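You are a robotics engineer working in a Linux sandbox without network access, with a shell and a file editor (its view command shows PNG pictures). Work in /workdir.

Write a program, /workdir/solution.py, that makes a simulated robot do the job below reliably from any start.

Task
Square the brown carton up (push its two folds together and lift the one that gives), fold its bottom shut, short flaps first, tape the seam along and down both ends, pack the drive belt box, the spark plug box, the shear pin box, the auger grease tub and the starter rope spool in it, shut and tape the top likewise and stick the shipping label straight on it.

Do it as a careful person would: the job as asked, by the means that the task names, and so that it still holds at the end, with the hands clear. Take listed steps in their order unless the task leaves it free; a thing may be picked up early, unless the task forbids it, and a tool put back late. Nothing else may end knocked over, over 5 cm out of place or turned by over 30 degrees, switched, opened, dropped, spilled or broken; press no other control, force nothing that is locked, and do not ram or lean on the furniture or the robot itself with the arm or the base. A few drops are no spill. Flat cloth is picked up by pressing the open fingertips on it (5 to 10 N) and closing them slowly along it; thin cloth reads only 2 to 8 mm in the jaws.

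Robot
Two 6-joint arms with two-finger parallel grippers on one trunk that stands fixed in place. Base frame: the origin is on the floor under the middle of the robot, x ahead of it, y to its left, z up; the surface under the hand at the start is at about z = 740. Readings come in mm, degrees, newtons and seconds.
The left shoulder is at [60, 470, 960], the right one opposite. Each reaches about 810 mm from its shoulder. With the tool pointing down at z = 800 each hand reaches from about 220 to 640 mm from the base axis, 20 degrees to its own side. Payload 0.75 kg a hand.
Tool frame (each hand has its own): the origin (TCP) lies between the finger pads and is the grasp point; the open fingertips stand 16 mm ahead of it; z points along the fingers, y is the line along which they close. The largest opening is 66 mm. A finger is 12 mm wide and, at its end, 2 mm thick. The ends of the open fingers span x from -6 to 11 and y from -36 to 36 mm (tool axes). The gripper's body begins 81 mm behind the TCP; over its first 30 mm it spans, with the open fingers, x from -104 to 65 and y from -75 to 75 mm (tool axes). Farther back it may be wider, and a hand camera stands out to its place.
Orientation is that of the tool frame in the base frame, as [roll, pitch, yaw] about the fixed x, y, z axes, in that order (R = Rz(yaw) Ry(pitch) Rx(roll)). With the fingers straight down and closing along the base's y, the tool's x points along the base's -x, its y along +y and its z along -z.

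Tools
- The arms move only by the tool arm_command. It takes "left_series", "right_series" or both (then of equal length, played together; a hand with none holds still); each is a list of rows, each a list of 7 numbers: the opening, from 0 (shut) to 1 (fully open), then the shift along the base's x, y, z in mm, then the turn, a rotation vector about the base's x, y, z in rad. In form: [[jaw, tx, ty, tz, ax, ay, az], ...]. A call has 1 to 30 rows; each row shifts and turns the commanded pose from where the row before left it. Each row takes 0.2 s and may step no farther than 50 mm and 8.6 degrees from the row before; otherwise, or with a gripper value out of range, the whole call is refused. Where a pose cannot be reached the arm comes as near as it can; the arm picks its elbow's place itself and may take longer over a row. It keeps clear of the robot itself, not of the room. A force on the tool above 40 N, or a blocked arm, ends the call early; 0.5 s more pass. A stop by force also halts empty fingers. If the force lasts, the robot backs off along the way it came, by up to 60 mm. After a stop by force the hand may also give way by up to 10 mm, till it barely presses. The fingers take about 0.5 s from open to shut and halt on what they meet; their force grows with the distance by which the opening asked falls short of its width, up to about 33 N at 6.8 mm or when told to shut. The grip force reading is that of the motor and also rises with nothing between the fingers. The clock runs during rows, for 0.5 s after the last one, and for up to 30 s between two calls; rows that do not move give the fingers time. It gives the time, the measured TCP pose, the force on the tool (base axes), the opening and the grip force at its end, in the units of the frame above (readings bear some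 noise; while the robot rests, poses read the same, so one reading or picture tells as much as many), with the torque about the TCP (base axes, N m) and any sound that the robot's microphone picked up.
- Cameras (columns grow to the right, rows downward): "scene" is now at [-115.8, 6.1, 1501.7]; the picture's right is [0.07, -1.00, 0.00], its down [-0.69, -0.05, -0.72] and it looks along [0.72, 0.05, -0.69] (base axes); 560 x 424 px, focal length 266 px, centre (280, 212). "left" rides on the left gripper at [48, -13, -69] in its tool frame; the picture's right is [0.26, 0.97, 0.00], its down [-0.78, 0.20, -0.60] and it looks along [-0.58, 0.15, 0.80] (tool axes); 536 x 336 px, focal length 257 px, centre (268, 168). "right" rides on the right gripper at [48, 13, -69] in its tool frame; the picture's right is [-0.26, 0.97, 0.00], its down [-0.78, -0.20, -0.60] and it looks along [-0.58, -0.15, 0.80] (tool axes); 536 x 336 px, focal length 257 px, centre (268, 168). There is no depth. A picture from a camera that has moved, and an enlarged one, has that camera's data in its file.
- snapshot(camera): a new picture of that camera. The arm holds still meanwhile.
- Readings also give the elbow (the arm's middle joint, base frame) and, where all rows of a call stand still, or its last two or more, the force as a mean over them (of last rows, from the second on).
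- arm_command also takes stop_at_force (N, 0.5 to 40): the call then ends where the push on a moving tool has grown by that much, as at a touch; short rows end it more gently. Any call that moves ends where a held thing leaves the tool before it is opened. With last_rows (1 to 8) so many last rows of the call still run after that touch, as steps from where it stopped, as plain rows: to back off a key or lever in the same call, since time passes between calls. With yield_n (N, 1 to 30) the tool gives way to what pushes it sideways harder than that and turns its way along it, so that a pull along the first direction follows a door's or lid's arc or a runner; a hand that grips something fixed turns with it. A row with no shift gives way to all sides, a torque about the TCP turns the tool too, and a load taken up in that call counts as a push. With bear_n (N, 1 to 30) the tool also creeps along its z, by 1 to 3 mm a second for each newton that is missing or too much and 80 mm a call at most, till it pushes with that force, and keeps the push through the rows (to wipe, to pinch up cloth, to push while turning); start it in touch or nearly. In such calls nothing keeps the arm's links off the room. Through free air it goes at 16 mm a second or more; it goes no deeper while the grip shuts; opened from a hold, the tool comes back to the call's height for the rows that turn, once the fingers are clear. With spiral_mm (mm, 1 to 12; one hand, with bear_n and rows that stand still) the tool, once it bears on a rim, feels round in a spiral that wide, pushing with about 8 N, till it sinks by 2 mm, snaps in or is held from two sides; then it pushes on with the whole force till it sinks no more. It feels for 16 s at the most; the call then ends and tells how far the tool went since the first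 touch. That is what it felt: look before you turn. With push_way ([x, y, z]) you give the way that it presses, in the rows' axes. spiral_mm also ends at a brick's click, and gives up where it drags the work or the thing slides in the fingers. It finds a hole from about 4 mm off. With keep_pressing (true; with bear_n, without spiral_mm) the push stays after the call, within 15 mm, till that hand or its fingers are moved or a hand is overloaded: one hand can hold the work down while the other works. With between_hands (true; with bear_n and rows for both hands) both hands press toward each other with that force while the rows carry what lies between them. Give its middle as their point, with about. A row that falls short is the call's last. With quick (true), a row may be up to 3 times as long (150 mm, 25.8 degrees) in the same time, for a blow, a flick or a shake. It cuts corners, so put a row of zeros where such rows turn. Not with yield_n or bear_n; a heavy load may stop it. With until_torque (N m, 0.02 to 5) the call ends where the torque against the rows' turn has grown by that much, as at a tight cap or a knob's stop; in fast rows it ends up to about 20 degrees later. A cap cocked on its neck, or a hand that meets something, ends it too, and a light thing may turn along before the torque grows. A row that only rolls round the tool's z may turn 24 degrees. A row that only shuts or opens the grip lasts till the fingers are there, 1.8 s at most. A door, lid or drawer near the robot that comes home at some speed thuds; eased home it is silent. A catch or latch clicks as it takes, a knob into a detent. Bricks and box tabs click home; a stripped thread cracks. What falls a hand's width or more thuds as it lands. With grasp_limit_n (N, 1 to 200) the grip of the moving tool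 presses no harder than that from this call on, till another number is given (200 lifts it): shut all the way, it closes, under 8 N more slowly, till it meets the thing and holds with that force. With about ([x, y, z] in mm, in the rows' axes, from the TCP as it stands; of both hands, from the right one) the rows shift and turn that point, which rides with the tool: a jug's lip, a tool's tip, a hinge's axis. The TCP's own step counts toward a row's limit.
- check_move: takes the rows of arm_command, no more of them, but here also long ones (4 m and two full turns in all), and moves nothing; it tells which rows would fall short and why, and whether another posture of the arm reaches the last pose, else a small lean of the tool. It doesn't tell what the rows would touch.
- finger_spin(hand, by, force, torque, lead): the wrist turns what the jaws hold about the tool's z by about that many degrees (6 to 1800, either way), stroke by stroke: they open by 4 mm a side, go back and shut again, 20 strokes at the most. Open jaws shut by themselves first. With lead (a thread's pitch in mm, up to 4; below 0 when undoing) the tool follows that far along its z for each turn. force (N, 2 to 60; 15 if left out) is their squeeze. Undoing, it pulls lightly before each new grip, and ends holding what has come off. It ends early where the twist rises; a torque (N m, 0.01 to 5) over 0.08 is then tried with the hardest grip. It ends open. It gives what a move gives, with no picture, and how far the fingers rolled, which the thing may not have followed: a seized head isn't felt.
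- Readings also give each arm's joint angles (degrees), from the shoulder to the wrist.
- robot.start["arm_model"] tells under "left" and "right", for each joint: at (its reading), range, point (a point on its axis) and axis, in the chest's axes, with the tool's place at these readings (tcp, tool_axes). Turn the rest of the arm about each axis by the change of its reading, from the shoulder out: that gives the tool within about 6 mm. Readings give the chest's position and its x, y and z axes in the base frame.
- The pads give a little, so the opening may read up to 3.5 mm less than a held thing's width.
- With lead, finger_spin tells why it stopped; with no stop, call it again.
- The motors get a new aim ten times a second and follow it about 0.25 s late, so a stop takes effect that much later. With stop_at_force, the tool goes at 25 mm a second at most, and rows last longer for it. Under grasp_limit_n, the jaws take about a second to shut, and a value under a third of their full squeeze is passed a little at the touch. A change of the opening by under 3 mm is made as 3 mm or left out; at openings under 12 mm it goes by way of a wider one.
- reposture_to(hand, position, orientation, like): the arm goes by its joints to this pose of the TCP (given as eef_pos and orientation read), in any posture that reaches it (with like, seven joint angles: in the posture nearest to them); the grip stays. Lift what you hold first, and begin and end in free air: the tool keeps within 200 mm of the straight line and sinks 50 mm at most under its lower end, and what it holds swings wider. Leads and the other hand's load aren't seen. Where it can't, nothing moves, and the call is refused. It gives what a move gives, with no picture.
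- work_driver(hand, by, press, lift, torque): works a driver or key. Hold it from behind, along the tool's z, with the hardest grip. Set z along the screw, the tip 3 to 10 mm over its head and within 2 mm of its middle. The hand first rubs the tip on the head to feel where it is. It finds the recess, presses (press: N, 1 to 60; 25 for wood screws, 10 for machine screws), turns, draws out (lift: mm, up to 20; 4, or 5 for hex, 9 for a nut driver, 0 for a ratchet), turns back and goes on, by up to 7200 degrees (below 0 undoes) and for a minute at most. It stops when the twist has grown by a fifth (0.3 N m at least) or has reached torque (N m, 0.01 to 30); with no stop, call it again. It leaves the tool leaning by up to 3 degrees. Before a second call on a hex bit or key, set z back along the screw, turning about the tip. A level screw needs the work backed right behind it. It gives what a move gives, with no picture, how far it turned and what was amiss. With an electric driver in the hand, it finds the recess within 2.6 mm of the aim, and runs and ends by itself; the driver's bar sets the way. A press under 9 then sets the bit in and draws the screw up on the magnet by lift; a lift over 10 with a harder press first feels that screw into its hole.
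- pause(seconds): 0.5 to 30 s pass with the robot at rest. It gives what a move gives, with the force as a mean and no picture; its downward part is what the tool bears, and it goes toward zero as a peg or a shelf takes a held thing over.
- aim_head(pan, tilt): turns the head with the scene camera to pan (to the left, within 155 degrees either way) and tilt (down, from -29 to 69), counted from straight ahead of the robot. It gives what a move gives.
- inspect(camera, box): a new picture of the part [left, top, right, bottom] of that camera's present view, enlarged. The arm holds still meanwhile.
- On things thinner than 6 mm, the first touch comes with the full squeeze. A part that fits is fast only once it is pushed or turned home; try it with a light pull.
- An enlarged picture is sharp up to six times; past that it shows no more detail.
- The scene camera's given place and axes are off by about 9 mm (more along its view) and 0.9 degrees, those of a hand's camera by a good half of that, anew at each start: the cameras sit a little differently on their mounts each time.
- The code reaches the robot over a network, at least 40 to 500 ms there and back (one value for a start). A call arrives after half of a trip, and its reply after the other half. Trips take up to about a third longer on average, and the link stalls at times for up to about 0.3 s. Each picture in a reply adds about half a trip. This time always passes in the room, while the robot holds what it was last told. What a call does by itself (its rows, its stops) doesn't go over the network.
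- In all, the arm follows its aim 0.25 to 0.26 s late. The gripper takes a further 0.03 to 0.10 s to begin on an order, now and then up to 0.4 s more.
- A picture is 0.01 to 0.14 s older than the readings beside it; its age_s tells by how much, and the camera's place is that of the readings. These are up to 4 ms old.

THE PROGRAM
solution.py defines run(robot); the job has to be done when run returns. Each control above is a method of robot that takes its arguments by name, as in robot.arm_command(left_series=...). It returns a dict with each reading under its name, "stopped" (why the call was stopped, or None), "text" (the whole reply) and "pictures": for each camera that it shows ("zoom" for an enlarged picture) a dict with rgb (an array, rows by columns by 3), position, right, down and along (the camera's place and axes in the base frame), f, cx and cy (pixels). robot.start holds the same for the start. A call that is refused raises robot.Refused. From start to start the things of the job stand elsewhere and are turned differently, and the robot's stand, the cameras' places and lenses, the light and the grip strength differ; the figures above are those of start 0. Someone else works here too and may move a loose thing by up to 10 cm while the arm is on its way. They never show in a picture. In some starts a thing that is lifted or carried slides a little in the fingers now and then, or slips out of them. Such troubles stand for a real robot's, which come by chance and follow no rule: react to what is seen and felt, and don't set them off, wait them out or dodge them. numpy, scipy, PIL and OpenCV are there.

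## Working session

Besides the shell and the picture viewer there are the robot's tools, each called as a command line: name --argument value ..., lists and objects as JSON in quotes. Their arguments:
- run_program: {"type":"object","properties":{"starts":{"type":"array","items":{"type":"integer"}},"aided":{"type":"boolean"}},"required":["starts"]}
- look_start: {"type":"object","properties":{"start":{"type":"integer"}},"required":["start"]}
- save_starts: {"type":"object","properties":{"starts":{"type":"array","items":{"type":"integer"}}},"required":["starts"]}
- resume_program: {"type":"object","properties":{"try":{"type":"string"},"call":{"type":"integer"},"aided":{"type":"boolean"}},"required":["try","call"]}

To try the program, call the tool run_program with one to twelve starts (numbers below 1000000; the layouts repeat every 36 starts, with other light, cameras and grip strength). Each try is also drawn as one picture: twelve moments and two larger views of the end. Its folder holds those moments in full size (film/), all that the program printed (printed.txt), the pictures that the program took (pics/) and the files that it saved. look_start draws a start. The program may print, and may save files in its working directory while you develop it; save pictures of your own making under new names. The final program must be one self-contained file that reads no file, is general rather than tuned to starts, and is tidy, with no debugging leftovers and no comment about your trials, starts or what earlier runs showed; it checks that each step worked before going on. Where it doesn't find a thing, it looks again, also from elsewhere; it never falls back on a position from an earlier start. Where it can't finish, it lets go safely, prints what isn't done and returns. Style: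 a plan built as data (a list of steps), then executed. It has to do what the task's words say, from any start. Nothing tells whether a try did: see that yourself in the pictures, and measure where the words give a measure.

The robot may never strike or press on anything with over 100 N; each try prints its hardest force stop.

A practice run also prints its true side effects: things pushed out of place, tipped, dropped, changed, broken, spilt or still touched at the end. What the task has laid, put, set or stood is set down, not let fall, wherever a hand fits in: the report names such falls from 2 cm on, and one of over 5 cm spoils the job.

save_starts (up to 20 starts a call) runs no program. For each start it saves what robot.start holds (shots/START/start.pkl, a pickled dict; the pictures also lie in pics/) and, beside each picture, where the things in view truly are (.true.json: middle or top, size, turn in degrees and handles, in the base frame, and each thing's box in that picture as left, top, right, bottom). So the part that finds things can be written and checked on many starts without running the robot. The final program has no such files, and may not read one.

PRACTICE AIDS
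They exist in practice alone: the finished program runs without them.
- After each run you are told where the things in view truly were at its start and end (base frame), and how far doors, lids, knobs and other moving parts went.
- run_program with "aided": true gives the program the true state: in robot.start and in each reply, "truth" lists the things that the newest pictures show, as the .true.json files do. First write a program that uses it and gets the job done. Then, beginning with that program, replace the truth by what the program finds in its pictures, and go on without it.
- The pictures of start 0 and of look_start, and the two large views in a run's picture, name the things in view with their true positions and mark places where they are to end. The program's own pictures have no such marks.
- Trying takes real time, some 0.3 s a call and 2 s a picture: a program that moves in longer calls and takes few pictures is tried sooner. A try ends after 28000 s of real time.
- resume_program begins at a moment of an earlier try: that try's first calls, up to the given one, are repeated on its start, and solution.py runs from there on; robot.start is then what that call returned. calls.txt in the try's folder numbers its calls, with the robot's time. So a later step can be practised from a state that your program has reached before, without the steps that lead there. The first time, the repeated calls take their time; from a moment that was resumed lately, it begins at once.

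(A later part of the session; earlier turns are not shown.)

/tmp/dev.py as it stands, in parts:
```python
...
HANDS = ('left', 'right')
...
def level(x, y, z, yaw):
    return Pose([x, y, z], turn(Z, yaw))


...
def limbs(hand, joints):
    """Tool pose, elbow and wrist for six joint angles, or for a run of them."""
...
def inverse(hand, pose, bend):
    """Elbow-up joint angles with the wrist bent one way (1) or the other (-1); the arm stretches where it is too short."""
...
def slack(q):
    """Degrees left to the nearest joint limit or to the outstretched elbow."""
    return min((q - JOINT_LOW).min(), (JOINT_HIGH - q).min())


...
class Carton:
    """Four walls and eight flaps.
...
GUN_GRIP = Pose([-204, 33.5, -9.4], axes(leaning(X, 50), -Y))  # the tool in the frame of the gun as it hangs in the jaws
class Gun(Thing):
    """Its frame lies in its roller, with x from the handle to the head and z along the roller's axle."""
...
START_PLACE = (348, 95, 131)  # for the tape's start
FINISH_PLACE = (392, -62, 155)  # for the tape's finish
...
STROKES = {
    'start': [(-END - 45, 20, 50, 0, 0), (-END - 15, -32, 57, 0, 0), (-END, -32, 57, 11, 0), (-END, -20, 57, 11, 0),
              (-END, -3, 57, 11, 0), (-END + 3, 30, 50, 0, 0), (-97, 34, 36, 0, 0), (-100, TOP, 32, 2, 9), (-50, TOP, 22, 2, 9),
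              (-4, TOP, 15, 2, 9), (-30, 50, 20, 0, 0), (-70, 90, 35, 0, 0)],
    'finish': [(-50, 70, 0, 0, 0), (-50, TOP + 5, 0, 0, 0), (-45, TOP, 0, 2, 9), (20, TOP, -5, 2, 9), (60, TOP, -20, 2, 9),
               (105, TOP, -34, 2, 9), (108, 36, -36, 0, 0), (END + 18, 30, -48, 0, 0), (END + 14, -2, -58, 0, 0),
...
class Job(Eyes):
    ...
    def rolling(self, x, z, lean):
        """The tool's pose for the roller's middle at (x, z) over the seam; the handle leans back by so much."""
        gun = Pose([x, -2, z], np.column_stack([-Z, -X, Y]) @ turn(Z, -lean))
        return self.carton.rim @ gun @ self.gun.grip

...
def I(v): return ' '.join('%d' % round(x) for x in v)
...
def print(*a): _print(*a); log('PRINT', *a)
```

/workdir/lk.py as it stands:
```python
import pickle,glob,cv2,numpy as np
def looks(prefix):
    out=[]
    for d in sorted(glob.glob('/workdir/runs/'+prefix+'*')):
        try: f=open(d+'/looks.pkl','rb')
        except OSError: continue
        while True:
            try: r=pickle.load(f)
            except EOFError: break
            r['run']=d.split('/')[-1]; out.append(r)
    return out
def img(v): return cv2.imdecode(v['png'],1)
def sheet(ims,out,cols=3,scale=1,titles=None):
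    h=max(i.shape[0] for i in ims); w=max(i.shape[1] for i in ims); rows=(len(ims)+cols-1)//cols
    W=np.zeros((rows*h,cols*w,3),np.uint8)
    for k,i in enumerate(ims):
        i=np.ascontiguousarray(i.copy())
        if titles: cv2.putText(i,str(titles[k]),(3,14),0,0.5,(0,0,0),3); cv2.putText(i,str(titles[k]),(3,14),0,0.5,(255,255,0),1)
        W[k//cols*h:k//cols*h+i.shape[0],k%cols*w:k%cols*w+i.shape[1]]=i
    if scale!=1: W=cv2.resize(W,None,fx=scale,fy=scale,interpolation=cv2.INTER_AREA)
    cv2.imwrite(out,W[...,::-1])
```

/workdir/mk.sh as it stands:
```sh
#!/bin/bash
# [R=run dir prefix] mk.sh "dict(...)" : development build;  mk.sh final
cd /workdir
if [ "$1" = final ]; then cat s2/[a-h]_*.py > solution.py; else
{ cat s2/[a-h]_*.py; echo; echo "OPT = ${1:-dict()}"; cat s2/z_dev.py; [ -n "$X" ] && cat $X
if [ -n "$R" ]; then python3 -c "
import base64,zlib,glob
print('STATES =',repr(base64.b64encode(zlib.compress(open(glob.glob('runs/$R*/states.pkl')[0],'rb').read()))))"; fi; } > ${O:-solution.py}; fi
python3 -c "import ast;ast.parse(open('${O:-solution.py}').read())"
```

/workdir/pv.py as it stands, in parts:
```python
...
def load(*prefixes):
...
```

```bash
cd /workdir; python3 - <<'EOF'
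import pickle,numpy as np
np.set_printoptions(precision=1,suppress=True,linewidth=200)
H=pickle.load(open('runs/089_start38/hist.pkl','rb'))
for n,call,tag,r in H:
    if (385<=n<=393 or 229<=n<=235) and 'right_eef_pos' in r:
        print(n,'t%.1f'%r['clock'],np.array(r['right_eef_pos']),np.array(r['right_orientation']),'J',np.array(r['right_joint angles']),'el',np.array(r['right_elbow']),'F',np.array(r['right_contact_force']),r['right_moment'],[ (t['centre'],t.get('tilt')) for t in r.get('truth',[]) if 'leaflet' in t['name'] or 'gun' in t['name']])
EOF
grep -n "^38[5-9]\|^39[01]" runs/089_start38/calls.txt | cut -c1-600
```

```text
229 t413.9 [ 349.  -445.5 1038.9] [ 179.9    3.6 -174.9] J [  4.8 -15.2   0.  110.3   0.1  81.3  -0.4] el [  39.1 -472.  1264.9] F [ 2.6 -0.1 -3. ] [0.06, -0.14, -0.02] [([311.0, -465.0, 986.0], 59)]
230 t416.9 [ 597.7 -166.7 1029.8] [ 122.1   19.6 -165. ] J [ 13.4  48.    0.   39.4  59.2  82.4 -15.4] el [ 316.  -409.  1116.1] F [-11.8  -2.5  -6.1] [-0.23, -0.2, 0.08] [([562.0, -141.0, 977.0], 89)]
231 t417.9 [ 601.5 -161.1 1030.6] [ 121.1   19.9 -165.5] J [ 13.7  49.7   0.   36.6  60.   82.4 -14.4] el [ 320.1 -406.9 1108. ] F [-12.1  -3.3  -6.4] [-0.29, -0.16, 0.07] [([566.0, -134.0, 978.0], 90)]
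233 t419.1 [ 601.  -162.7 1030.6] [ 120.8   18.6 -165.4] J [ 13.5  50.4   0.   35.4  60.1  83.6 -13. ] el [ 322.1 -407.  1105.9] F [-11.6  -2.8  -5.9] [-0.22, -0.28, -0.16] [([564.0, -136.0, 979.0], 89)]
234 t421.1 [ 584.5 -146.1  954.1] [ 114.3   14.8 -167.1] J [ 14.6  51.    0.   52.2  68.5  77.3 -25.3] el [ 322.  -402.1 1102.1] F [ 2.2  0.1 -1.8] [-0.24, -0.17, 0.13] [([544.0, -116.0, 907.0], 89)]
235 t422.5 [ 576.1 -136.5  958.4] [ 114.1   16.5 -166.9] J [ 15.7  49.    0.   55.6  69.5  75.5 -27.9] el [ 316.2 -398.  1112.1] F [16.3 -3.4 -5.5] [-0.53, -0.48, 0.14] [([537.0, -107.0, 909.0], 90)]
385 t698.0 [ 348.7 -448.9 1037.7] [-179.9    3.9 -175.6] J [  4.2 -15.5   0.  110.8  -0.1  80.8  -0.2] el [  37.  -471.9 1264.9] F [ 1.8 -0.2 -4.7] [0.13, -0.21, -0.01] [([311.0, -468.0, 986.0], 60)]
386 t701.1 [ 603.6 -154.2 1029.1] [ 121.9   19.6 -163.7] J [ 14.4  54.1   0.   28.1  58.9  85.4 -11. ] el [ 328.8 -401.1 1088. ] F [-9.7 -2.4 -5.8] [-0.2, -0.24, -0.16] [([568.0, -129.0, 977.0], 89)]
387 t701.8 [ 601.3 -153.7 1014.4] [ 121.5   17.9 -164.1] J [ 14.4  53.4   0.   32.2  59.4  84.3 -12.3] el [ 327.8 -400.9 1091. ] F [20.7  5.  -3.5] [-0.25, -0.17, 0.11] [([565.0, -129.0, 963.0], 88)]
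388 t702.6 [ 600.8 -154.4 1004.8] [ 121.2   16.4 -164.7] J [ 14.4  53.2   0.   34.5  59.7  83.6 -12.7] el [ 326.9 -400.9 1092. ] F [31.1  7.5 -5.3] [-0.27, -0.15, 0.09] [([563.0, -129.0, 955.0], 87)]
389 t703.4 [ 601.1 -155.3 1002.7] [ 121.5   16.7 -164.5] J [ 14.3  53.2   0.   34.8  59.5  83.4 -13.3] el [ 327.  -401.8 1092.1] F [ 4.7  1.9 -3. ] [-0.1, -0.12, 0.05] [([564.0, -130.0, 952.0], 87)]
390 t705.0 [ 600.8 -155.4 1002.1] [ 121.5   16.7 -164.5] J [ 14.3  53.2   0.   34.9  59.4  83.4 -13.3] el [ 327.  -401.8 1092.1] F [-0.2 -1.  -3.7] [-0.05, -0.2, -0.04] [([564.0, -130.0, 951.0], 87)]
391 t706.2 [ 586.7 -187.2  937. ] [ 129.     5.9 -165.6] J [ 13.2  51.    0.   46.8  51.7  82.5 -11.5] el [ 322.9 -407.9 1102.9] F [-10.7  -1.3  -3.1] [-0.11, 0.02, 0.03] [([543.0, -168.0, 888.0], 74)]
392 t712.9 [ 538.7 -445.1  996.6] [-178.3    0.6   21.6] J [  2.4  25.5   0.   66.1   1.4  89.4 160.7] el [ 243.  -461.9 1205.1] F [ 9.   0.8 -3.8] [-0.14, 0.05, 0.02] [([573.0, -412.0, 948.0], 54)]
393 t713.9 [ 534.7 -455.1  999.1] [179.6   1.9  14.2] J [  2.1  25.1   0.   66.4  -0.8  90.2 167.9] el [ 241. -463. 1206.] F [ 8.   0.3 -3.3] [-0.11, 0.11, 0.02] [([573.0, -429.0, 949.0], 55)]
385:385 698.0 s arm_command
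386:386 701.1 s arm_command
387:387 701.8 s arm_command
388:388 702.6 s arm_command
389:389 703.4 s arm_command
390:390 705.0 s arm_command
391:391 706.2 s arm_command
```

```bash
cd /workdir; cat s2/a_kin.py | sed -n 1,275p
```

```text
"""Sets up a flat carton, tapes its bottom, packs it, tapes its top and labels it, with two arms."""

import itertools
from collections import namedtuple
from contextlib import suppress
from functools import cached_property

import cv2
import numpy as np
from scipy.optimize import least_squares
from scipy.spatial.transform import Rotation

X, Y, Z = np.eye(3)
HANDS = ('left', 'right')
OTHER = {'left': 'right', 'right': 'left'}
TABLE = 740.0
TIP = 16.0
OPENING = 66.0


class Stuck(Exception):
    """A step cannot be done or did not work."""


# ---------------------------------------------------------------- geometry

def vec(*v):
    return np.array(v, float)


def length(v):
    return np.linalg.norm(v, axis=-1)


def unit(v):
    return np.asarray(v, float) / length(v)


def cos(degrees):
    return np.cos(np.radians(degrees))


def sin(degrees):
    return np.sin(np.radians(degrees))


def rotvec(R):
    return Rotation.from_matrix(R).as_rotvec()


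def from_rotvec(v):
    return Rotation.from_rotvec(v).as_matrix()


def turn(axis, degrees):
    return cv2.Rodrigues(unit(axis) * np.radians(degrees))[0]


def heading(degrees):
    return vec(cos(degrees), sin(degrees), 0)


def azimuth(v):
    return np.degrees(np.arctan2(v[..., 1], v[..., 0]))


def wrap(a, period=360.0):
    return (a + period / 2) % period - period / 2


def axes(z, y):
    """Tool orientation with the fingers along z, closing (as nearly as can be) along y."""
    z = unit(z)
    y = unit(y - z * (y @ z))
    return np.column_stack([np.cross(y, z), y, z])


def leaning(way, degrees):
    """The direction that points down and, by so many degrees, along a level way."""
    return way * sin(degrees) - Z * cos(degrees)


class Pose:
    """A rigid placement, or a run of them: position p (mm) and orientation R."""

    def __init__(self, p, R=np.eye(3)):
        self.p, self.R = np.array(p, float), np.array(R, float)

    def __matmul__(self, other):
        if isinstance(other, Pose):
            return Pose(self @ other.p, self.R @ other.R)
        return self.p + np.asarray(other, float) @ self.R.T

    def __getitem__(self, i):
        return Pose(self.p[i], self.R[i])

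    @property
    def yaw(self):
        return azimuth(self.R[:, 0])

    def inv(self):
        return Pose(-self.R.T @ self.p, self.R.T)

    def shifted(self, d):
        return Pose(self.p + d, self.R)

    def turned(self, axis, degrees, about=None):
        about = self.p if about is None else about
        Q = turn(axis, degrees)
        return Pose(about + Q @ (self.p - about), Q @ self.R)

    def toward(self, other, t):
        t = np.asarray(t, float)[..., None]
        return Pose(self.p + t * (other.p - self.p), from_rotvec(t * rotvec(other.R @ self.R.T)) @ self.R)

    def gap(self, other):
        """Millimetres and degrees to another pose."""
        cosine = (np.sum(self.R * other.R) - 1) / 2
        return length(other.p - self.p), np.degrees(np.arccos(np.clip(cosine, -1, 1)))

    def backed(self, distance):
        return self.shifted(-distance * self.R[:, 2])

    def rolled(self, degrees=180):
        return self.turned(self.R[:, 2], degrees)


def level(x, y, z, yaw):
    return Pose([x, y, z], turn(Z, yaw))


def tip_pose(point, R):
    """Tool pose that puts the middle of the fingertips at a point."""
    return Pose(point, R).backed(TIP)


def subdivide(paths, step, turn_step):
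    """Runs of poses, a small step apart, that take the hands through their waypoints together."""
    runs = {h: [p[0].toward(p[0], [0])] for h, p in paths.items()}
    for i in range(1, max(map(len, paths.values()))):
        legs = {h: (p[min(i, len(p)) - 1], p[min(i, len(p) - 1)]) for h, p in paths.items()}
        n = max(1, int(np.ceil(max(max(vec(*a.gap(b)) / [step, turn_step]) for a, b in legs.values()) - 1e-3)))
        for h, (a, b) in legs.items():
            runs[h].append(a.toward(b, np.arange(1, n + 1) / n))
    return {h: Pose(np.concatenate([r.p for r in run]), np.concatenate([r.R for r in run])) for h, run in runs.items()}


# ---------------------------------------------------------------- arm kinematics

SHOULDER = {'left': vec(60, 470, 960), 'right': vec(60, -470, 960)}
MIRROR = {'left': vec(-1, 1, 1, -1, 1, -1), 'right': np.ones(6)}
UPPER, UPPER_LEAN, FORE, HAND = 305.85, 11.227, 300.0, 199.7
JOINT_LOW = vec(-175, -104, UPPER_LEAN + 6, -175, -105, -175)
JOINT_HIGH = vec(175, 70, 178, 175, 126, 175)
WRIST_TO_TOOL = np.array([[0, 0, 1.0], [0, 1, 0], [-1, 0, 0]])


def about_axis(i, degrees):
    j, k = (i + 1) % 3, (i + 2) % 3
    R = np.zeros(np.shape(degrees) + (3, 3))
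    R[..., i, i] = 1
    R[..., j, j] = R[..., k, k] = cos(degrees)
    R[..., k, j], R[..., j, k] = sin(degrees), -sin(degrees)
    return R


def limbs(hand, joints):
    """Tool pose, elbow and wrist for six joint angles, or for a run of them."""
    q = (joints * MIRROR[hand]).T
    waist = about_axis(2, q[0])
    elbow = SHOULDER[hand] + (waist @ about_axis(1, q[1] + UPPER_LEAN))[..., 2] * UPPER
    fore = waist @ about_axis(1, q[1] + q[2] - 90)
    wrist = elbow + fore[..., 0] * FORE
    R = fore @ about_axis(0, q[3]) @ about_axis(1, q[4]) @ about_axis(0, q[5]) @ WRIST_TO_TOOL
    return Pose(wrist + HAND * R[..., 2], R), elbow, wrist


def forward(hand, joints):
    return limbs(hand, joints)[0]


def inverse(hand, pose, bend):
    """Elbow-up joint angles with the wrist bent one way (1) or the other (-1); the arm stretches where it is too short."""
    w = pose.p - HAND * pose.R[..., 2] - SHOULDER[hand]
    d = length(w)

    def corner(a, b, opposite):
        return np.degrees(np.arccos(np.clip((a * a + b * b - opposite * opposite) / (2 * a * b), -1, 1)))

    q0 = azimuth(w)
    q1 = np.degrees(np.arccos(w[..., 2] / d)) - corner(UPPER, d, FORE) - UPPER_LEAN
    q2 = 180 - corner(UPPER, FORE, d) + UPPER_LEAN
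    M = about_axis(1, 90 - q1 - q2) @ about_axis(2, -q0) @ pose.R @ WRIST_TO_TOOL.T
    q3 = np.arctan2(bend * M[..., 1, 0], -bend * M[..., 2, 0])
    q4 = bend * np.arccos(np.clip(M[..., 0, 0], -1, 1))
    q5 = np.arctan2(bend * M[..., 0, 1], bend * M[..., 0, 2])
    return np.stack([q0, q1, q2, *np.degrees([q3, q4, q5])], -1) * MIRROR[hand]


def follow(hand, run, bend):
    """Joint angles along a run of poses, without jumps of a whole turn."""
    return np.degrees(np.unwrap(np.radians(inverse(hand, run, bend)), axis=0))


def slack(q):
    """Degrees left to the nearest joint limit or to the outstretched elbow."""
    return min((q - JOINT_LOW).min(), (JOINT_HIGH - q).min())


# ---------------------------------------------------------------- keeping clear

def grid(*values):
    return np.array(list(itertools.product(*values)), float)


# The gripper behind the fingers as balls (x, y, z, radius) in the tool's axes.
GRIPPER = np.vstack([grid((-18, 18), (-40, -15, 15, 40), (-91, -101), [10]),
                     grid((-12, 12), (-65, 65), (-91, -101), [10]),
                     grid((-94, -70, -45), (-12, 12), (-93, -105), [10]),
                     [[50, 0, -82, 16], [0, 0, -135, 33], [0, 0, -170, 36], [0, 0, -200, 40]]])
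FINGER = grid((4, 18, 32, 46, 60, 75), (-1, 1), (-1, 1))
LINK_BALLS = 8


def placed(run, balls):
    """Balls given in the tool's axes, at each pose of a run."""
    middles = run.p[..., None, :] + balls[:, :3] @ np.swapaxes(run.R, -1, -2)
    return np.concatenate([middles, np.broadcast_to(balls[:, 3:], (*middles.shape[:-1], 1))], -1)


def arm_balls(hand, joints, width):
    """Balls that cover the fingers and the rest of an arm, at each posture of a run."""
    run, elbow, wrist = limbs(hand, np.atleast_2d(joints))
    back, across, side = FINGER.T
    fingers = np.c_[across * (3 + 0.42 * np.minimum(back, 60)), side * (width / 2 + 0.445 * np.minimum(back, 70) - 1),
                    TIP - back, np.full(len(back), 3)]
    links = np.stack([elbow + t * (wrist - elbow) for t in np.linspace(0, 1, LINK_BALLS)], 1)
    links = np.concatenate([links, np.full((*links.shape[:2], 1), 34)], -1)
    return placed(run, fingers), np.concatenate([placed(run, GRIPPER), links], 1)


CORNERS = grid((-1, 1), (-1, 1), (-1, 1))


class Block:
    """A box-shaped obstacle."""

    def __init__(self, pose, size):
        self.pose, self.half = pose, vec(*size) / 2

    def corners(self):
        return self.pose @ (CORNERS * self.half)

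    def distance(self, points):
        d = np.abs((points - self.pose.p) @ self.pose.R) - self.half
        return length(np.maximum(d, 0)) + np.minimum(d.max(-1), 0)


def clearance(balls, blocks):
    """For each posture of a run, the least room between its balls and some blocks."""
    room = np.full(len(balls), 999.0)
    for block in blocks:
        room = np.minimum(room, (block.distance(balls[..., :3]) - balls[..., 3]).min(1))
    return room


def between(balls, others):
    """For each posture of a run, the least room between the balls of two arms."""
    apart = length(balls[:, :, None, :3] - others[:, None, :, :3])
    return (apart - balls[:, :, None, 3] - others[:, None, :, 3]).min((1, 2))


BENCH = Block(Pose([400, 0, TABLE - 100]), (2000, 3000, 200))
STAND = Block(Pose([-113, 0, 740]), (600, 1600, 204))
SHOULDERS = {hand: Block(Pose(p - 70 * Z), (130, 130, 240)) for hand, p in SHOULDER.items()}
```

```bash
cd /workdir; cat > tq.py <<'EOF'
from pv import *
import glob
rows=[]
for f in sorted(glob.glob('runs/08[3-9]*/hist.pkl')):
    H=pickle.load(open(f,'rb')); prev=None
    for n,call,tag,r in H:
        if 'right_joint angles' not in r: continue
        for h in HANDS:
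            q=np.delete(r[h+'_joint angles'],2); load=4.5*(h=='right' and 15<r['right_width']<28 and 'tape' in tag)
            run,el,wr=limbs(h,q+0.01*np.eye(7,6))
            w=8*el[:,2]+17.5*wr[:,2]+(5.5+load)*run.p[:,2]; t=-np.degrees(w[1]-w[6])/10
            if prev: 
                q0=np.delete(prev[h+'_joint angles'],2)
                rows.append((t,load,q[1],q[1]-q0[1],q[2],f[5:17],n,h,tag[:25],r[h+'_contact_force']))
        prev=r
rows.sort(key=lambda r:-r[0])
print('lifting cases with highest torque')
for r in [r for r in rows if r[3]<-0.3][:28]: print('%.1f load %.1f j2 %.1f d %.1f j3 %.1f'%r[:5],*r[5:])
print('highest')
for r in rows[:12]: print('%.1f load %.1f j2 %.1f d %.1f j3 %.1f'%r[:5],*r[5:])
EOF
python3 tq.py
```

```text
lifting cases with highest torque
18.3 load 4.5 j2 53.4 d -0.7 j3 32.2 089_start38/ 387 right tape the bottom from one  [20.7, 5.0, -3.5]
18.0 load 4.5 j2 49.7 d -1.2 j3 36.2 089_start38/ 285 right tape the bottom from one  [13.7, 3.1, -3.2]
17.9 load 4.5 j2 48.6 d -0.9 j3 50.2 084_start36/ 224 right tape the bottom from one  [3.3, -0.8, -2.2]
17.9 load 4.5 j2 49.2 d -0.7 j3 49.2 089_start38/ 291 right tape the bottom from one  [3.5, -4.0, -7.4]
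17.9 load 4.5 j2 51.0 d -2.2 j3 46.8 089_start38/ 391 right tape the bottom from one  [-10.7, -1.3, -3.1]
17.8 load 4.5 j2 49.9 d -2.0 j3 53.8 089_start38/ 289 right tape the bottom from one  [16.7, -4.2, -4.2]
17.8 load 4.5 j2 48.8 d -2.8 j3 55.4 089_start38/ 338 right tape the bottom from one  [14.2, -2.7, -4.9]
17.8 load 4.5 j2 48.3 d -0.5 j3 54.7 089_start38/ 339 right tape the bottom from one  [5.8, -2.9, -7.7]
17.7 load 4.5 j2 47.2 d -1.1 j3 53.1 089_start38/ 340 right tape the bottom from one  [3.2, -4.7, -8.9]
17.7 load 4.5 j2 48.4 d -0.6 j3 54.4 089_start38/ 236 right tape the bottom from one  [5.2, -4.5, -7.8]
17.7 load 4.5 j2 49.0 d -2.0 j3 55.6 089_start38/ 235 right tape the bottom from one  [16.3, -3.4, -5.5]
17.7 load 4.5 j2 46.6 d -2.0 j3 53.5 084_start36/ 225 right tape the bottom from one  [15.7, -2.4, -3.9]
17.7 load 4.5 j2 48.2 d -3.5 j3 60.0 084_start45/ 497 right tape the top from one end [10.2, -0.1, -6.2]
17.7 load 4.5 j2 48.3 d -1.5 j3 61.0 089_start83/ 489 right tape the top from one end [3.3, -4.2, -8.1]
17.7 load 4.5 j2 50.5 d -2.3 j3 62.8 089_start83/ 487 right tape the top from one end [14.5, -1.9, -5.3]
17.7 load 4.5 j2 49.8 d -0.7 j3 62.2 089_start83/ 488 right tape the top from one end [2.3, -3.3, -8.6]
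17.7 load 4.5 j2 47.2 d -1.2 j3 53.2 089_start38/ 237 right tape the bottom from one  [5.4, -5.3, -9.0]
17.7 load 4.5 j2 45.2 d -1.4 j3 49.0 084_start36/ 226 right tape the bottom from one  [3.0, -4.8, -8.4]
17.6 load 4.5 j2 44.2 d -0.8 j3 54.0 089_start83/ 218 right tape the bottom from one  [3.2, -4.0, -9.0]
17.6 load 4.5 j2 45.3 d -1.4 j3 57.7 089_start83/ 216 right tape the bottom from one  [14.9, -2.4, -4.1]
17.6 load 4.5 j2 50.0 d -1.2 j3 63.4 084_start60/ 464 right tape the top from one end [14.4, -3.5, -5.8]
17.6 load 4.5 j2 43.8 d -5.4 j3 45.9 089_start38/ 292 right tape the bottom from one  [-0.1, 0.7, -7.2]
17.5 load 4.5 j2 46.8 d -3.2 j3 61.1 084_start60/ 465 right tape the top from one end [8.3, -1.6, -6.9]
17.5 load 4.5 j2 41.9 d -0.7 j3 48.4 084_start60/ 206 right tape the bottom from one  [11.7, 2.3, -2.0]
17.4 load 4.5 j2 42.1 d -5.1 j3 48.9 089_start38/ 341 right tape the bottom from one  [-0.3, -0.1, -7.9]
17.4 load 4.5 j2 41.9 d -3.3 j3 42.6 084_start36/ 227 right tape the bottom from one  [7.8, 3.4, -3.7]
17.4 load 4.5 j2 48.8 d -1.1 j3 67.1 084_start53/ 487 right tape the top from one end [11.6, -3.2, -5.7]
17.4 load 4.5 j2 43.6 d -1.8 j3 61.0 084_start60/ 210 right tape the bottom from one  [13.5, -1.6, -5.6]
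highest
18.3 load 4.5 j2 54.1 d 69.6 j3 28.1 089_start38/ 386 right tape the bottom from one  [-9.7, -2.4, -5.8]
18.3 load 4.5 j2 53.4 d -0.7 j3 32.2 089_start38/ 387 right tape the bottom from one  [20.7, 5.0, -3.5]
18.3 load 4.5 j2 53.2 d 0.0 j3 34.8 089_start38/ 389 right tape the bottom from one  [4.7, 1.9, -3.0]
18.3 load 4.5 j2 53.2 d 0.0 j3 34.9 089_start38/ 390 right tape the bottom from one  [-0.2, -1.0, -3.7]
18.3 load 4.5 j2 53.2 d -0.2 j3 34.5 089_start38/ 388 right tape the bottom from one  [31.1, 7.5, -5.3]
18.1 load 4.5 j2 51.0 d 66.7 j3 33.4 089_start38/ 283 right tape the bottom from one  [-13.0, -3.3, -7.4]
18.1 load 4.5 j2 50.6 d 0.4 j3 35.7 089_start38/ 336 right tape the bottom from one  [2.2, 0.4, -0.9]
18.1 load 4.5 j2 50.9 d -0.1 j3 35.1 089_start38/ 284 right tape the bottom from one  [15.6, 3.6, -2.8]
18.1 load 4.5 j2 51.0 d 1.3 j3 33.7 089_start38/ 287 right tape the bottom from one  [-12.9, -3.3, -7.3]
18.1 load 4.5 j2 50.2 d 65.9 j3 35.3 089_start38/ 334 right tape the bottom from one  [-12.8, -3.5, -7.3]
18.1 load 4.5 j2 50.4 d 0.7 j3 35.4 089_start38/ 233 right tape the bottom from one  [-11.6, -2.8, -5.9]
18.1 load 4.5 j2 49.7 d 1.7 j3 36.6 089_start38/ 231 right tape the bottom from one  [-12.1, -3.3, -6.4]
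```

```bash
cd /workdir; cat > tq2.py <<'EOF'
from pv import *
def torque(h,q,load):
    run,el,wr=limbs(h,q+0.01*np.eye(7,6)); w=8*el[:,2]+17.5*wr[:,2]+(5.5+load)*run.p[:,2]; return -np.degrees(w[1]-w[6])/10
j=object.__new__(Job); j.gun=Gun(); print(GUN_GRIP.p,np.degrees(np.arcsin(GUN_GRIP.R[0,2])))
for place in (START_PLACE,(348,70,131),(348,45,131),(348,70,125),(348,70,120),(335,70,128)):
  for z in (916,844):
    for more in (0,-8):
        j.carton=Carton(level(*place[:2],z,place[2]),90,[90]*4,[0]*4); j.gun.grip=GUN_GRIP
        Q=np.array([inverse('right',j.rolling(x,zz,l+more),1) for x,zz,l,*_ in STROKES['start']])
        print(place,z,more,np.array([torque('right',q,4.5) for q in Q]),'j3',I(Q[:,2]),'slack %.0f'%slack(Q))
for z in (916,844):
    j.carton=Carton(level(*FINISH_PLACE[:2],z,FINISH_PLACE[2]),90,[90]*4,[0]*4)
    Q=np.array([inverse('right',j.rolling(x,zz,l),1) for x,zz,l,*_ in STROKES['finish']])
    print(np.array([torque('right',q,4.5) for q in Q]),'j3',I(Q[:,2]),'slack %.0f'%slack(Q))
EOF
python3 tq2.py; cat gt.py; ls *.py | tr '\n' ' '
```

```text
[-204.    33.5   -9.4] 50.0
(348, 95, 131) 916 0 [16.8 16.8 16.7 16.6 16.6 16.3 15.7 15.7 15.7 16.2 15.9 15.7] j3 59 70 72 71 70 66 63 65 60 50 46 49 slack 29
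(348, 95, 131) 916 -8 [16.5 16.5 16.4 16.4 16.3 16.1 15.7 15.6 15.9 16.6 16.2 15.8] j3 58 71 73 71 69 63 58 61 53 37 34 40 slack 16
(348, 95, 131) 844 0 [16.9 17.  16.8 16.8 16.8 16.4 15.8 15.7 15.7 16.1 15.8 15.6] j3 68 73 75 75 74 74 74 76 73 66 65 67 slack 24
(348, 95, 131) 844 -8 [16.6 16.7 16.5 16.5 16.5 16.1 15.6 15.6 15.8 16.5 16.  15.6] j3 69 75 77 77 76 74 72 74 69 59 58 62 slack 30
(348, 70, 131) 916 0 [16.5 16.5 16.4 16.3 16.3 15.9 15.3 15.2 15.  15.4 15.2 15.2] j3 62 72 75 74 73 69 67 69 66 58 55 55 slack 31
(348, 70, 131) 916 -8 [16.2 16.2 16.  16.  16.  15.7 15.1 15.1 15.2 15.8 15.5 15.2] j3 61 73 75 74 72 67 63 66 60 49 46 48 slack 29
(348, 70, 131) 844 0 [16.6 16.7 16.5 16.5 16.5 16.1 15.3 15.3 15.1 15.4 15.1 15.1] j3 70 75 78 77 77 77 78 80 79 73 72 71 slack 25
(348, 70, 131) 844 -8 [16.3 16.4 16.2 16.2 16.1 15.7 15.1 15.1 15.2 15.7 15.3 15. ] j3 71 78 80 80 79 77 77 79 75 67 66 68 slack 31
(348, 45, 131) 916 0 [16.3 16.3 16.1 16.1 16.  15.6 14.8 14.7 14.4 14.7 14.5 14.7] j3 64 74 77 76 75 71 71 73 71 66 61 60 slack 32
(348, 45, 131) 916 -8 [15.9 15.9 15.7 15.7 15.7 15.3 14.6 14.6 14.5 15.1 14.7 14.6] j3 64 75 78 77 75 70 68 70 67 58 54 54 slack 37
(348, 45, 131) 844 0 [16.4 16.5 16.3 16.2 16.2 15.8 14.9 14.8 14.5 14.7 14.5 14.6] j3 72 77 79 79 79 79 82 84 84 79 77 75 slack 26
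(348, 45, 131) 844 -8 [16.  16.1 15.9 15.9 15.8 15.4 14.7 14.6 14.5 15.  14.6 14.5] j3 74 80 82 82 81 80 81 83 80 74 72 72 slack 32
(348, 70, 125) 916 0 [15.  15.1 14.9 14.9 14.9 14.5 14.1 14.1 14.3 15.1 14.6 14.1] j3 80 88 90 89 88 84 79 80 73 62 61 67 slack 40
(348, 70, 125) 916 -8 [14.7 14.8 14.7 14.6 14.6 14.3 14.1 14.1 14.7 15.7 15.  14.2] j3 78 88 89 88 87 81 74 75 66 51 51 59 slack 34
(348, 70, 125) 844 0 [15.1 15.3 15.2 15.1 15.1 14.7 14.2 14.2 14.4 15.1 14.5 14.1] j3 86 91 92 92 92 91 89 90 85 76 77 81 slack 33
(348, 70, 125) 844 -8 [14.8 15.  14.9 14.8 14.8 14.4 14.1 14.2 14.6 15.6 14.9 14.1] j3 87 93 94 93 93 90 86 87 80 68 70 76 slack 39
(348, 70, 120) 916 0 [13.7 13.9 13.8 13.7 13.7 13.4 13.2 13.2 13.8 14.8 14.2 13.3] j3 92 100 101 100 99 94 87 88 78 64 66 75 slack 47
(348, 70, 120) 916 -8 [13.4 13.6 13.5 13.5 13.4 13.2 13.3 13.3 14.3 15.6 14.7 13.5] j3 89 99 100 99 97 90 81 82 69 52 54 67 slack 34
(348, 70, 120) 844 0 [13.9 14.1 14.  14.  13.9 13.6 13.3 13.3 13.8 14.8 14.1 13.3] j3 98 102 103 103 103 101 97 98 90 78 81 89 slack 39
(348, 70, 120) 844 -8 [13.6 13.8 13.8 13.7 13.7 13.4 13.3 13.4 14.3 15.5 14.6 13.4] j3 97 103 104 104 103 99 93 93 83 69 72 83 slack 45
(335, 70, 128) 916 0 [15.3 15.4 15.2 15.2 15.2 14.8 14.3 14.3 14.3 15.  14.6 14.2] j3 76 85 87 86 85 80 77 78 73 63 61 65 slack 38
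(335, 70, 128) 916 -8 [15.  15.1 14.9 14.9 14.9 14.6 14.2 14.2 14.6 15.5 14.9 14.3] j3 74 85 87 85 84 78 72 74 66 53 52 58 slack 35
(335, 70, 128) 844 0 [15.5 15.6 15.5 15.4 15.4 15.  14.4 14.4 14.4 15.  14.5 14.2] j3 83 87 89 89 89 88 87 89 85 77 77 80 slack 31
(335, 70, 128) 844 -8 [15.1 15.3 15.1 15.1 15.1 14.7 14.3 14.3 14.6 15.4 14.8 14.2] j3 83 89 91 90 90 87 85 86 80 70 71 75 slack 37
[14.8 14.6 14.6 13.4 12.8 13.4 13.5 14.7 15.4 15.1 15.2 15.2 15.  14.  13.5 13.2] j3 39 58 60 72 78 78 73 68 73 75 78 80 77 75 65 56 slack 22
[14.6 14.6 14.5 13.4 12.9 13.5 13.6 14.8 15.5 15.3 15.3 15.4 15.1 14.1 13.4 13. ] j3 63 74 76 86 91 89 86 79 79 82 83 84 84 86 80 75 slack 34
# gt.py run [title part] : true and believed roller in the carton's frame, call by call, during the strokes
from pv import *
d=glob.glob('runs/'+sys.argv[1]+'*')[0]; H=pickle.load(open(d+'/hist.pkl','rb')); S=pickle.load(open(d+'/states.pkl','rb')); arms=thaw(list(S.values())[-1][3])
G_={r['views'][-1]['n']:(thaw(r['after']['gun']).grip,thaw(r['after']['carton'])) for r in looks(sys.argv[1]) if r['kind']=='find_gun_in_hand'}
rig=object.__new__(Rig); rig.arms=arms; rig.reply={}; C=None; grip=None; last=None
for n,name,tag,r in H:
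    rig.reply.update(r); T={t['name']:t for t in r.get('truth',[])}
    C=true_carton(T) or C; grip,BC=G_.get(n,(grip,grip and BC))
    if tag.startswith('tape the') and (len(sys.argv)<3 or sys.argv[2] in tag) and 'red tape gun' in T and name=='arm_command':
        P=rig.pose('right'); G=true_gun(T['red tape gun'],-P.R[:,1]); g=G.inv()@P; K=C.rim.inv()@G; B=BC.rim.inv()@P@grip.inv()
        if K.p[2]>45 or abs(K.p[1])>100: continue
        if tag!=last: print(tag); last=tag
        print(n,'roller',I(K.p),'bel',I(B.p),'lean %.0f'%np.degrees(np.arctan2(K.R[0,0],-K.R[2,0])),'droop %.0f'%np.degrees(np.arcsin(g.R[0,2])),'F',I(C.rim.R.T@rig.reply['right_contact_force']),'rim',I((BC.rim.inv()@C.rim).p),r.get('heard') or '')
cal0.py cal1.py cal2.py cal3.py cal4.py dbg.py dbgp.py ed.py fr.py fr2.py fr3.py gt.py jh.py lay.py lk.py lt.py mock.py mock2.py mont.py ortho.py pv.py rep.py rs.py sc1.py scan2.py scan3.py scan4.py scan5.py scan6.py scan7.py scan_label.py scan_tape.py scanp.py sh.py solution.py st.py st2.py stand.py sv.py t1.py t2.py t3.py t4.py t5.py t6.py t7.py t8.py t_cal.py t_goods.py tb.py tq.py tq2.py vw.py x_crease.py x_gun.py x_label.py x_look.py x_probe.py x_sq.py x_time.py 
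```

```bash
cd /workdir; cat scan_tape.py; cat mock2.py | head -80; cat lay.py | head -30
```

```text
exec(open('src/kin.py').read()); exec(open('src/rig.py').read()); exec(open('src/dev.py').read()); exec(open('src/e17.py').read())
L=125.2
def path(W,p0=0,p1=-45,pc=-15):
    return [use(W,-L-20,-60,p0),use(W,-L,0,p0),use(W,-113,14,p0),use(W,0,14,(p0+p1)/2),use(W,113,14,p1),use(W,L,0,p1),use(W,L,-60,p1),use(W,L+8,-60,pc)]
def best(P):
    out=[]
    for q in postures('right',P[0]): out.append((ease('right',q,P),q))
    return max(out,key=lambda t:t[0]) if out else (-180,None)
if __name__=='__main__':
  for c in ((350,-30),(330,-100),(400,-100),(330,50)):
    print(c)
    for m in range(0,360,15):
        r=[]
        for z in (917,846):
            for p0 in (0,-25):
                W=Pose([*c,z],turn(Z,m)); r.append(round(best(path(W,p0))[0]))
        if max(r)>-10: print('  ',m,r)
  W=Pose([327,-57,917],turn(Z,143)); P=path(W)
  for q in postures('right',P[0]): print(follow('right',q,P).round())
"""kinematic dry run: python3 mock2.py starts..."""
import sys,pickle,os,time,subprocess
import numpy as np
from lay import layout
os.environ['O']='/tmp/mock_%d.py'%os.getpid(); subprocess.run(['./mk.sh',os.environ.get('OPT','dict()')]); src=open(os.environ['O']).read()
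g={'MOCK':True,'__name__':'sol'}; exec(compile(src,os.environ['O'],'exec'),g); globals().update({k:v for k,v in g.items() if k[0]!='_' and k not in('print','time')})
g['COMPLIANCE'][:]=0; g['FRICTION'][:]=0; g['SAG'][:]=0; g['FRICTION_GROWTH'][:]=0
g['PLAN'][:]=[p._replace(tries=p.tries if p.tries>5 else 2 if p.tries==5 else 1) for p in g['PLAN']]
import warnings; warnings.simplefilter('ignore')
def cal(s):
    for q in SURVEY_POSTURES: s.rig.travel(dict(zip(HANDS,np.array(q,float))),UNSEEN)
    s.rig.travel(dict.fromkeys(HANDS,HOME),UNSEEN); s.whole()
    c=s.rig.robot.T; c=true_carton({t['name']:t for t in c}).middle; x0=max(215,c[0]-175); y1=min(750,c[1]+752); s.bench=Block(Pose([(x0+800)/2,(y1-750)/2,TABLE]),(800-x0,y1+750,600))
g['Cameras0'].calibrate=cal
def m_everything(s):
    T=s.rig.T
    for t in (s.gun,s.feeder,*s.goods): t.pose=true_pose(s,t)
    C=true_carton(T); s.carton=Carton.lying(C.middle,C.rim.yaw); t=T['leaflet']; s.leaflet.pose=level(*t['centre'][:2],TABLE,t['yaw']+90)@Pose(-90*X)
    if os.environ.get('LOOK'): list(s.looks(s.gun,[]))
def m_find(s,t,views=()):
    t.packed=s.carton.holds(t.pose.p)
    if os.environ.get('LOOK') and t is s.goods[4] and s.carton.stands: list(s.looks(t,[]))
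for n,f in dict(find_everything=m_everything,find=m_find,find_things=lambda s:0,check_place=lambda s,*a:Pose(0*Z),find_carton=lambda s:0,find_gun_in_hand=lambda s:0,tape_lies=lambda s,p:True,
    label_waits=lambda s,h:False,find_label=lambda s:LABEL_PLACES[0],find_label_in_hand=lambda s:NOTHING,shows_in_carton=lambda s,x:True).items():
    old=getattr(Job,n); f.__name__=n; setattr(Job,n,f); PLAN[:]=[p._replace(do=f) if p.do is old else p for p in PLAN]
g['install']=lambda:0
def full_layout(k):
    T=layout(k); rng=np.random.default_rng(k)
    if os.path.exists(f'/workdir/truth/{k}.pkl'): return {'leaflet':dict(name='leaflet',centre=[[810,25],[800,-56],[755,132],[705,-132],[795,-60],[760,-44]][k]+[873],yaw=-90),**pickle.load(open(f'/workdir/truth/{k}.pkl','rb'))}
    t=T['brown carton inside']; y=np.radians(t['yaw']); c=vec(t['top'][0]-45*np.sin(y),t['top'][1]+45*np.cos(y),0)
    C=Carton.lying(c-75*heading(t['yaw']+180),t['yaw']+180)
    T={n:t for n,t in T.items() if 'carton' not in n}
    T['brown carton left wall']=dict(name='brown carton left wall',centre=C.wall(0)@(-50.5*Z),now=2)
    for s,n in enumerate(SIDE_NAMES):
        F=C.flap(s,0); T[f'brown carton {n} bottom flap']=dict(name=f'brown carton {n} bottom flap',now=0,pivot=F.p,centre=F@(38*Z),axis=F.R[:,0])
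    if 'red tape gun' not in T:
        L=vec(*T['shipping label']['centre']); y=min(-430,L[1]-150) if L[0]<620 else -440
        T['red tape gun']=dict(name='red tape gun',centre=[375,y,769],yaw=rng.uniform(-6,10),handles=[[0,0,0]])
    T.setdefault('leaflet',dict(name='leaflet',centre=[765,30,873],yaw=-90))
    for n,size,*_ in GOODS: T.setdefault(n,dict(name=n,centre=[300,540,740+size[2]/2],yaw=0,tilt=0))
    return T
class Robot:
    class Refused(Exception): pass
    def __init__(s,k):
        s.start=pickle.load(open(f'/workdir/shots/{k}/start.pkl','rb')); s.T=list(full_layout(k).values())
        s.q={h:np.delete(s.start[h+'_joint angles'],2) for h in HANDS}; s.w={h:66 for h in HANDS}; s.t=0
        s.pics=s.start['pictures']; s.start.update(s.reply())
    def reply(s,**k):
        r=dict(clock=s.t,text='',stopped=None,truth=s.T,pictures={},heard='rip')
        f=sys._getframe(); want=0
        while f:
            n=f.f_code.co_name
            if n in('transfer','set_down'): want=f.f_locals['good'].size[1]-2
            if n=='take_gun': want=20
            if n=='stand_up': want=2
            f=f.f_back
        for h in HANDS:
            P=forward(h,s.q[h])
            r.update({h+'_eef_pos':list(P.p),h+'_orientation':list(Rotation.from_matrix(P.R).as_euler('xyz',degrees=True)),h+'_joint angles':list(np.insert(s.q[h],2,0)),h+'_contact_force':[0,0,0],h+'_width':max(want,s.w[h]),h+'_finger_force':0})
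        r.update(k); return r
    def arm_command(s,**k):
        hs=[h for h in HANDS if h+'_series' in k]; n=len(k[hs[0]+'_series']); assert 0<n<=30
        for h in hs:
            P=forward(h,s.q[h])
            for r in k[h+'_series']:
                assert np.linalg.norm(r[1:4])<=50 and np.linalg.norm(r[4:])<=.1501
                P=Pose(P.p+r[1:4],from_rotvec(r[4:])@P.R); s.q[h]=s.q[h]+wrap(inverse(h,P,np.sign(s.q[h][4]))-s.q[h]); s.w[h]=66*r[0]
        s.t+=.8+.2*n; return s.reply()
    def reposture_to(s,hand,position,orientation,like):
        s.q[hand]=np.delete(like,2); s.t+=3; return s.reply()
    def pause(s,seconds): s.t+=seconds; return s.reply()
    def snapshot(s,camera): return s.reply(pictures={camera:s.pics[camera]})
    def inspect(s,camera,box): return s.reply(pictures={'zoom':s.pics[camera]})
    def aim_head(s,**k): return s.reply()
def why(rig,hand,options,blocks,touched=(),opening=66):
    best=None
    for cost,path in options:
        for bend in (1,-1):
            track=follow(hand,subdivide({hand:path},30,12)[hand],bend); f,b=rig.balls(hand,track,opening)
            sl=np.minimum(track-JOINT_LOW,JOINT_HIGH-track); i,j=np.unravel_index(sl.argmin(),sl.shape)
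import json,glob,numpy as np,cv2
def layout(s):
    T={}
    for f in glob.glob(f'shots/{s}/pics/*.true.json'):
        for t in json.load(open(f))['things']: T[t['name']]=t
    return T
def rect(c,yaw,a,b,off=(0,0)):
    y=np.radians(yaw); u=np.array([np.cos(y),np.sin(y)]); v=np.array([-u[1],u[0]])
    c=np.array(c[:2])+u*off[0]+v*off[1]
    return np.array([c+i*u*a/2+j*v*b/2 for i,j in((1,1),(1,-1),(-1,-1),(-1,1))])
if __name__=='__main__':
    k=.2; W,H=int(1250*k),int(700*k); out=np.full((H*6,W*6,3),255,np.uint8)
    for s in range(36):
        T=layout(s); im=np.full((H,W,3),255,np.uint8)
        px=lambda P:np.int32(np.c_[(600-P[:,1])*k,(820-P[:,0])*k]*16)
        cv2.line(im,(0,int(635*k)),(W,int(635*k)),(0,0,0)); cv2.line(im,(int(600*k),0),(int(600*k),H),(220,220,220))
        if 'brown carton' not in T and 'brown carton inside' in T:
            t=T['brown carton inside']; y=np.radians(t['yaw']); T['brown carton']=dict(centre=[t['top'][0]-45*np.sin(y),t['top'][1]+45*np.cos(y)],yaw=t['yaw'])
        for n,t in T.items():
            if n=='brown carton': P=rect(t['centre'],t['yaw'],370,253,(75,0)); c=(60,110,170); cv2.polylines(im,[px(rect(t['centre'],t['yaw'],220,101))],1,c,1,16,4)
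            elif 'carton' in n: continue
            elif n=='shipping label': P=rect(t['centre'],t['yaw'],120,140,(0,13)); c=(0,0,0)
            elif n=='label feeder': continue
            else: P=rect(t['centre'],t['yaw'],*t['size'][:2]); c=(0,0,255) if 'gun' in n else (0,150,0)
            cv2.polylines(im,[px(P)],1,c,1,16,4)
        cv2.putText(im,str(s),(2,12),0,.45,(255,0,0)); cv2.rectangle(im,(0,0),(W,H),(150,150,150))
        out[s//6*H:s//6*H+H,s%6*W:s%6*W+W]=im
    cv2.imwrite('v/a.png',out)
```

```bash
cd /workdir; sed -n 80,140p mock2.py; sed -n 166,208p s2/d_things.py
```

```text
            sl=np.minimum(track-JOINT_LOW,JOINT_HIGH-track); i,j=np.unravel_index(sl.argmin(),sl.shape)
            parts={f'q{j}@{i}/{len(track)}':sl.min()-1,'sing':(bend*track[:,4]).min()-12,'fing':clearance(f,blocks).min(),'bench':clearance(b,[BENCH]).min(),'body':clearance(b,blocks).min(),'touched':clearance(b,list(touched)).min(),'shoulder':clearance(b[:,:-8],[SHOULDERS[hand]]).min()}
            k=min(parts,key=parts.get)
            if k in('fing','body','touched') and (best is None or parts[k]>best[0]):
                bl=list(touched) if k=='touched' else blocks; B=f if k=='fing' else b
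                D=np.array([x.distance(B[...,:3])-B[...,3] for x in bl]); a,i,j=np.unravel_index(D.argmin(),D.shape)
                parts[k+f' block[{I(bl[a].pose.p)}] step {i}/{len(track)} ball {j}/{B.shape[1]} [{I(B[i,j])}]']=parts.pop(k); k=min(parts,key=parts.get)
            if best is None or parts[k]>best[0]: best=round(float(parts[k]),1),k,cost,bend
    return best
choose=g['Rig0'].choose
def noted(s,*a,**k):
    try: c=choose(s,*a,**k)
    except Stuck:
        log('   why',sorted([[why(s,h,o,a[1],a[2],a[3][h])[:2] for h,o in v.items()] for v in a[0]],key=lambda r:-min(r)[0])[:3])
        raise
    log('   choice',{h:(round(w.margin),round(w.score),I(w.postures[0])) for h,w in c.items()}); return c
g['Rig0'].choose=noted
if __name__=='__main__':
  for k in sys.argv[1:]:
    os.chdir('/workdir'); r=Robot(int(k)); os.makedirs(f'/tmp/mock/{k}',exist_ok=True); os.chdir(f'/tmp/mock/{k}'); open('log.txt','w').close(); t=time.time()
    print('--',k,flush=True); g['run'](r); print('   sim',round(r.t),'real',round(time.time()-t),flush=True)
ROLLER = 12.0
ROLL = vec(-105.5, 59.5, 0)
GUN_BALLS = np.vstack([[[x, 33.5, 0, 18] for x in (-280, -250, -220, -170, -140)],
                       [[*(ROLL + z * Z + 42 * heading(a)), 12] for a in range(0, 360, 40) for z in (-15, 15)],
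                       grid((-70, -35, 0), [0], (-16, 16), [12])])
GUN_GRIP = Pose([-204, 33.5, -9.4], axes(leaning(X, 50), -Y))  # the tool in the frame of the gun as it hangs in the jaws


class Gun(Thing):
    """Its frame lies in its roller, with x from the handle to the head and z along the roller's axle."""

    name, z = 'tape gun', TABLE + 29
    middle, radius = vec(-140, 20, 0), 170
    head = [(drum(73, 24, middle=ROLL + [1, 1.5, 0]), 'red'), (drum(108, -24, 24, middle=ROLL + [1, 1.5, 0]), 'warm'),
            (drum(2 * ROLLER, 24, middle=(0, 1.5, 0)), 'dark')]
    parts = [*head, (box(vec(-228, 34, 0), vec(127, 17, 31)), 'red')]
    boxes = [((-234, 33.5, 0), (120, 22, 32)), (ROLL, (108, 108, 56)), ((-85, 22, 0), (196, 68, 56))]
    taken_at = None  # the tool's pose as it took the handle


LABEL = box(0, vec(114, 76, 0))


class Feeder(Thing):
    """Its frame lies in the middle of the waiting label, with x from the label's free end inward."""

    name, z = 'label', TABLE + 75
    yaws = range(-75, 76, 15)
    parts = [(LABEL, 'white'), (box(69 * X, vec(14, 90, 0)), 'dark'), *((box(vec(30, y, 0), vec(80, 10, 0)), 'dark') for y in (-48, 48))]
    boxes = [((26, 0, -38), (118, 120, 74))]


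class Leaflet(Thing):
    """The board with the instructions; its frame lies in the middle of its foot, with x toward its back."""

    def __init__(self, pose=None):
        self.pose = pose

    board = Block(Pose([66, 0, 132], turn(Y, 27)), (10, 420, 297))
    parts = [(board.pose @ box(-115 * Z, vec(0, 420, 67)), 'white'), (box(-20 * X, vec(40, 420, 0)), 'not white')]

    def blocks(self):
        return [Block(self.pose @ self.board.pose, 2 * self.board.half)] if self.pose else []
```

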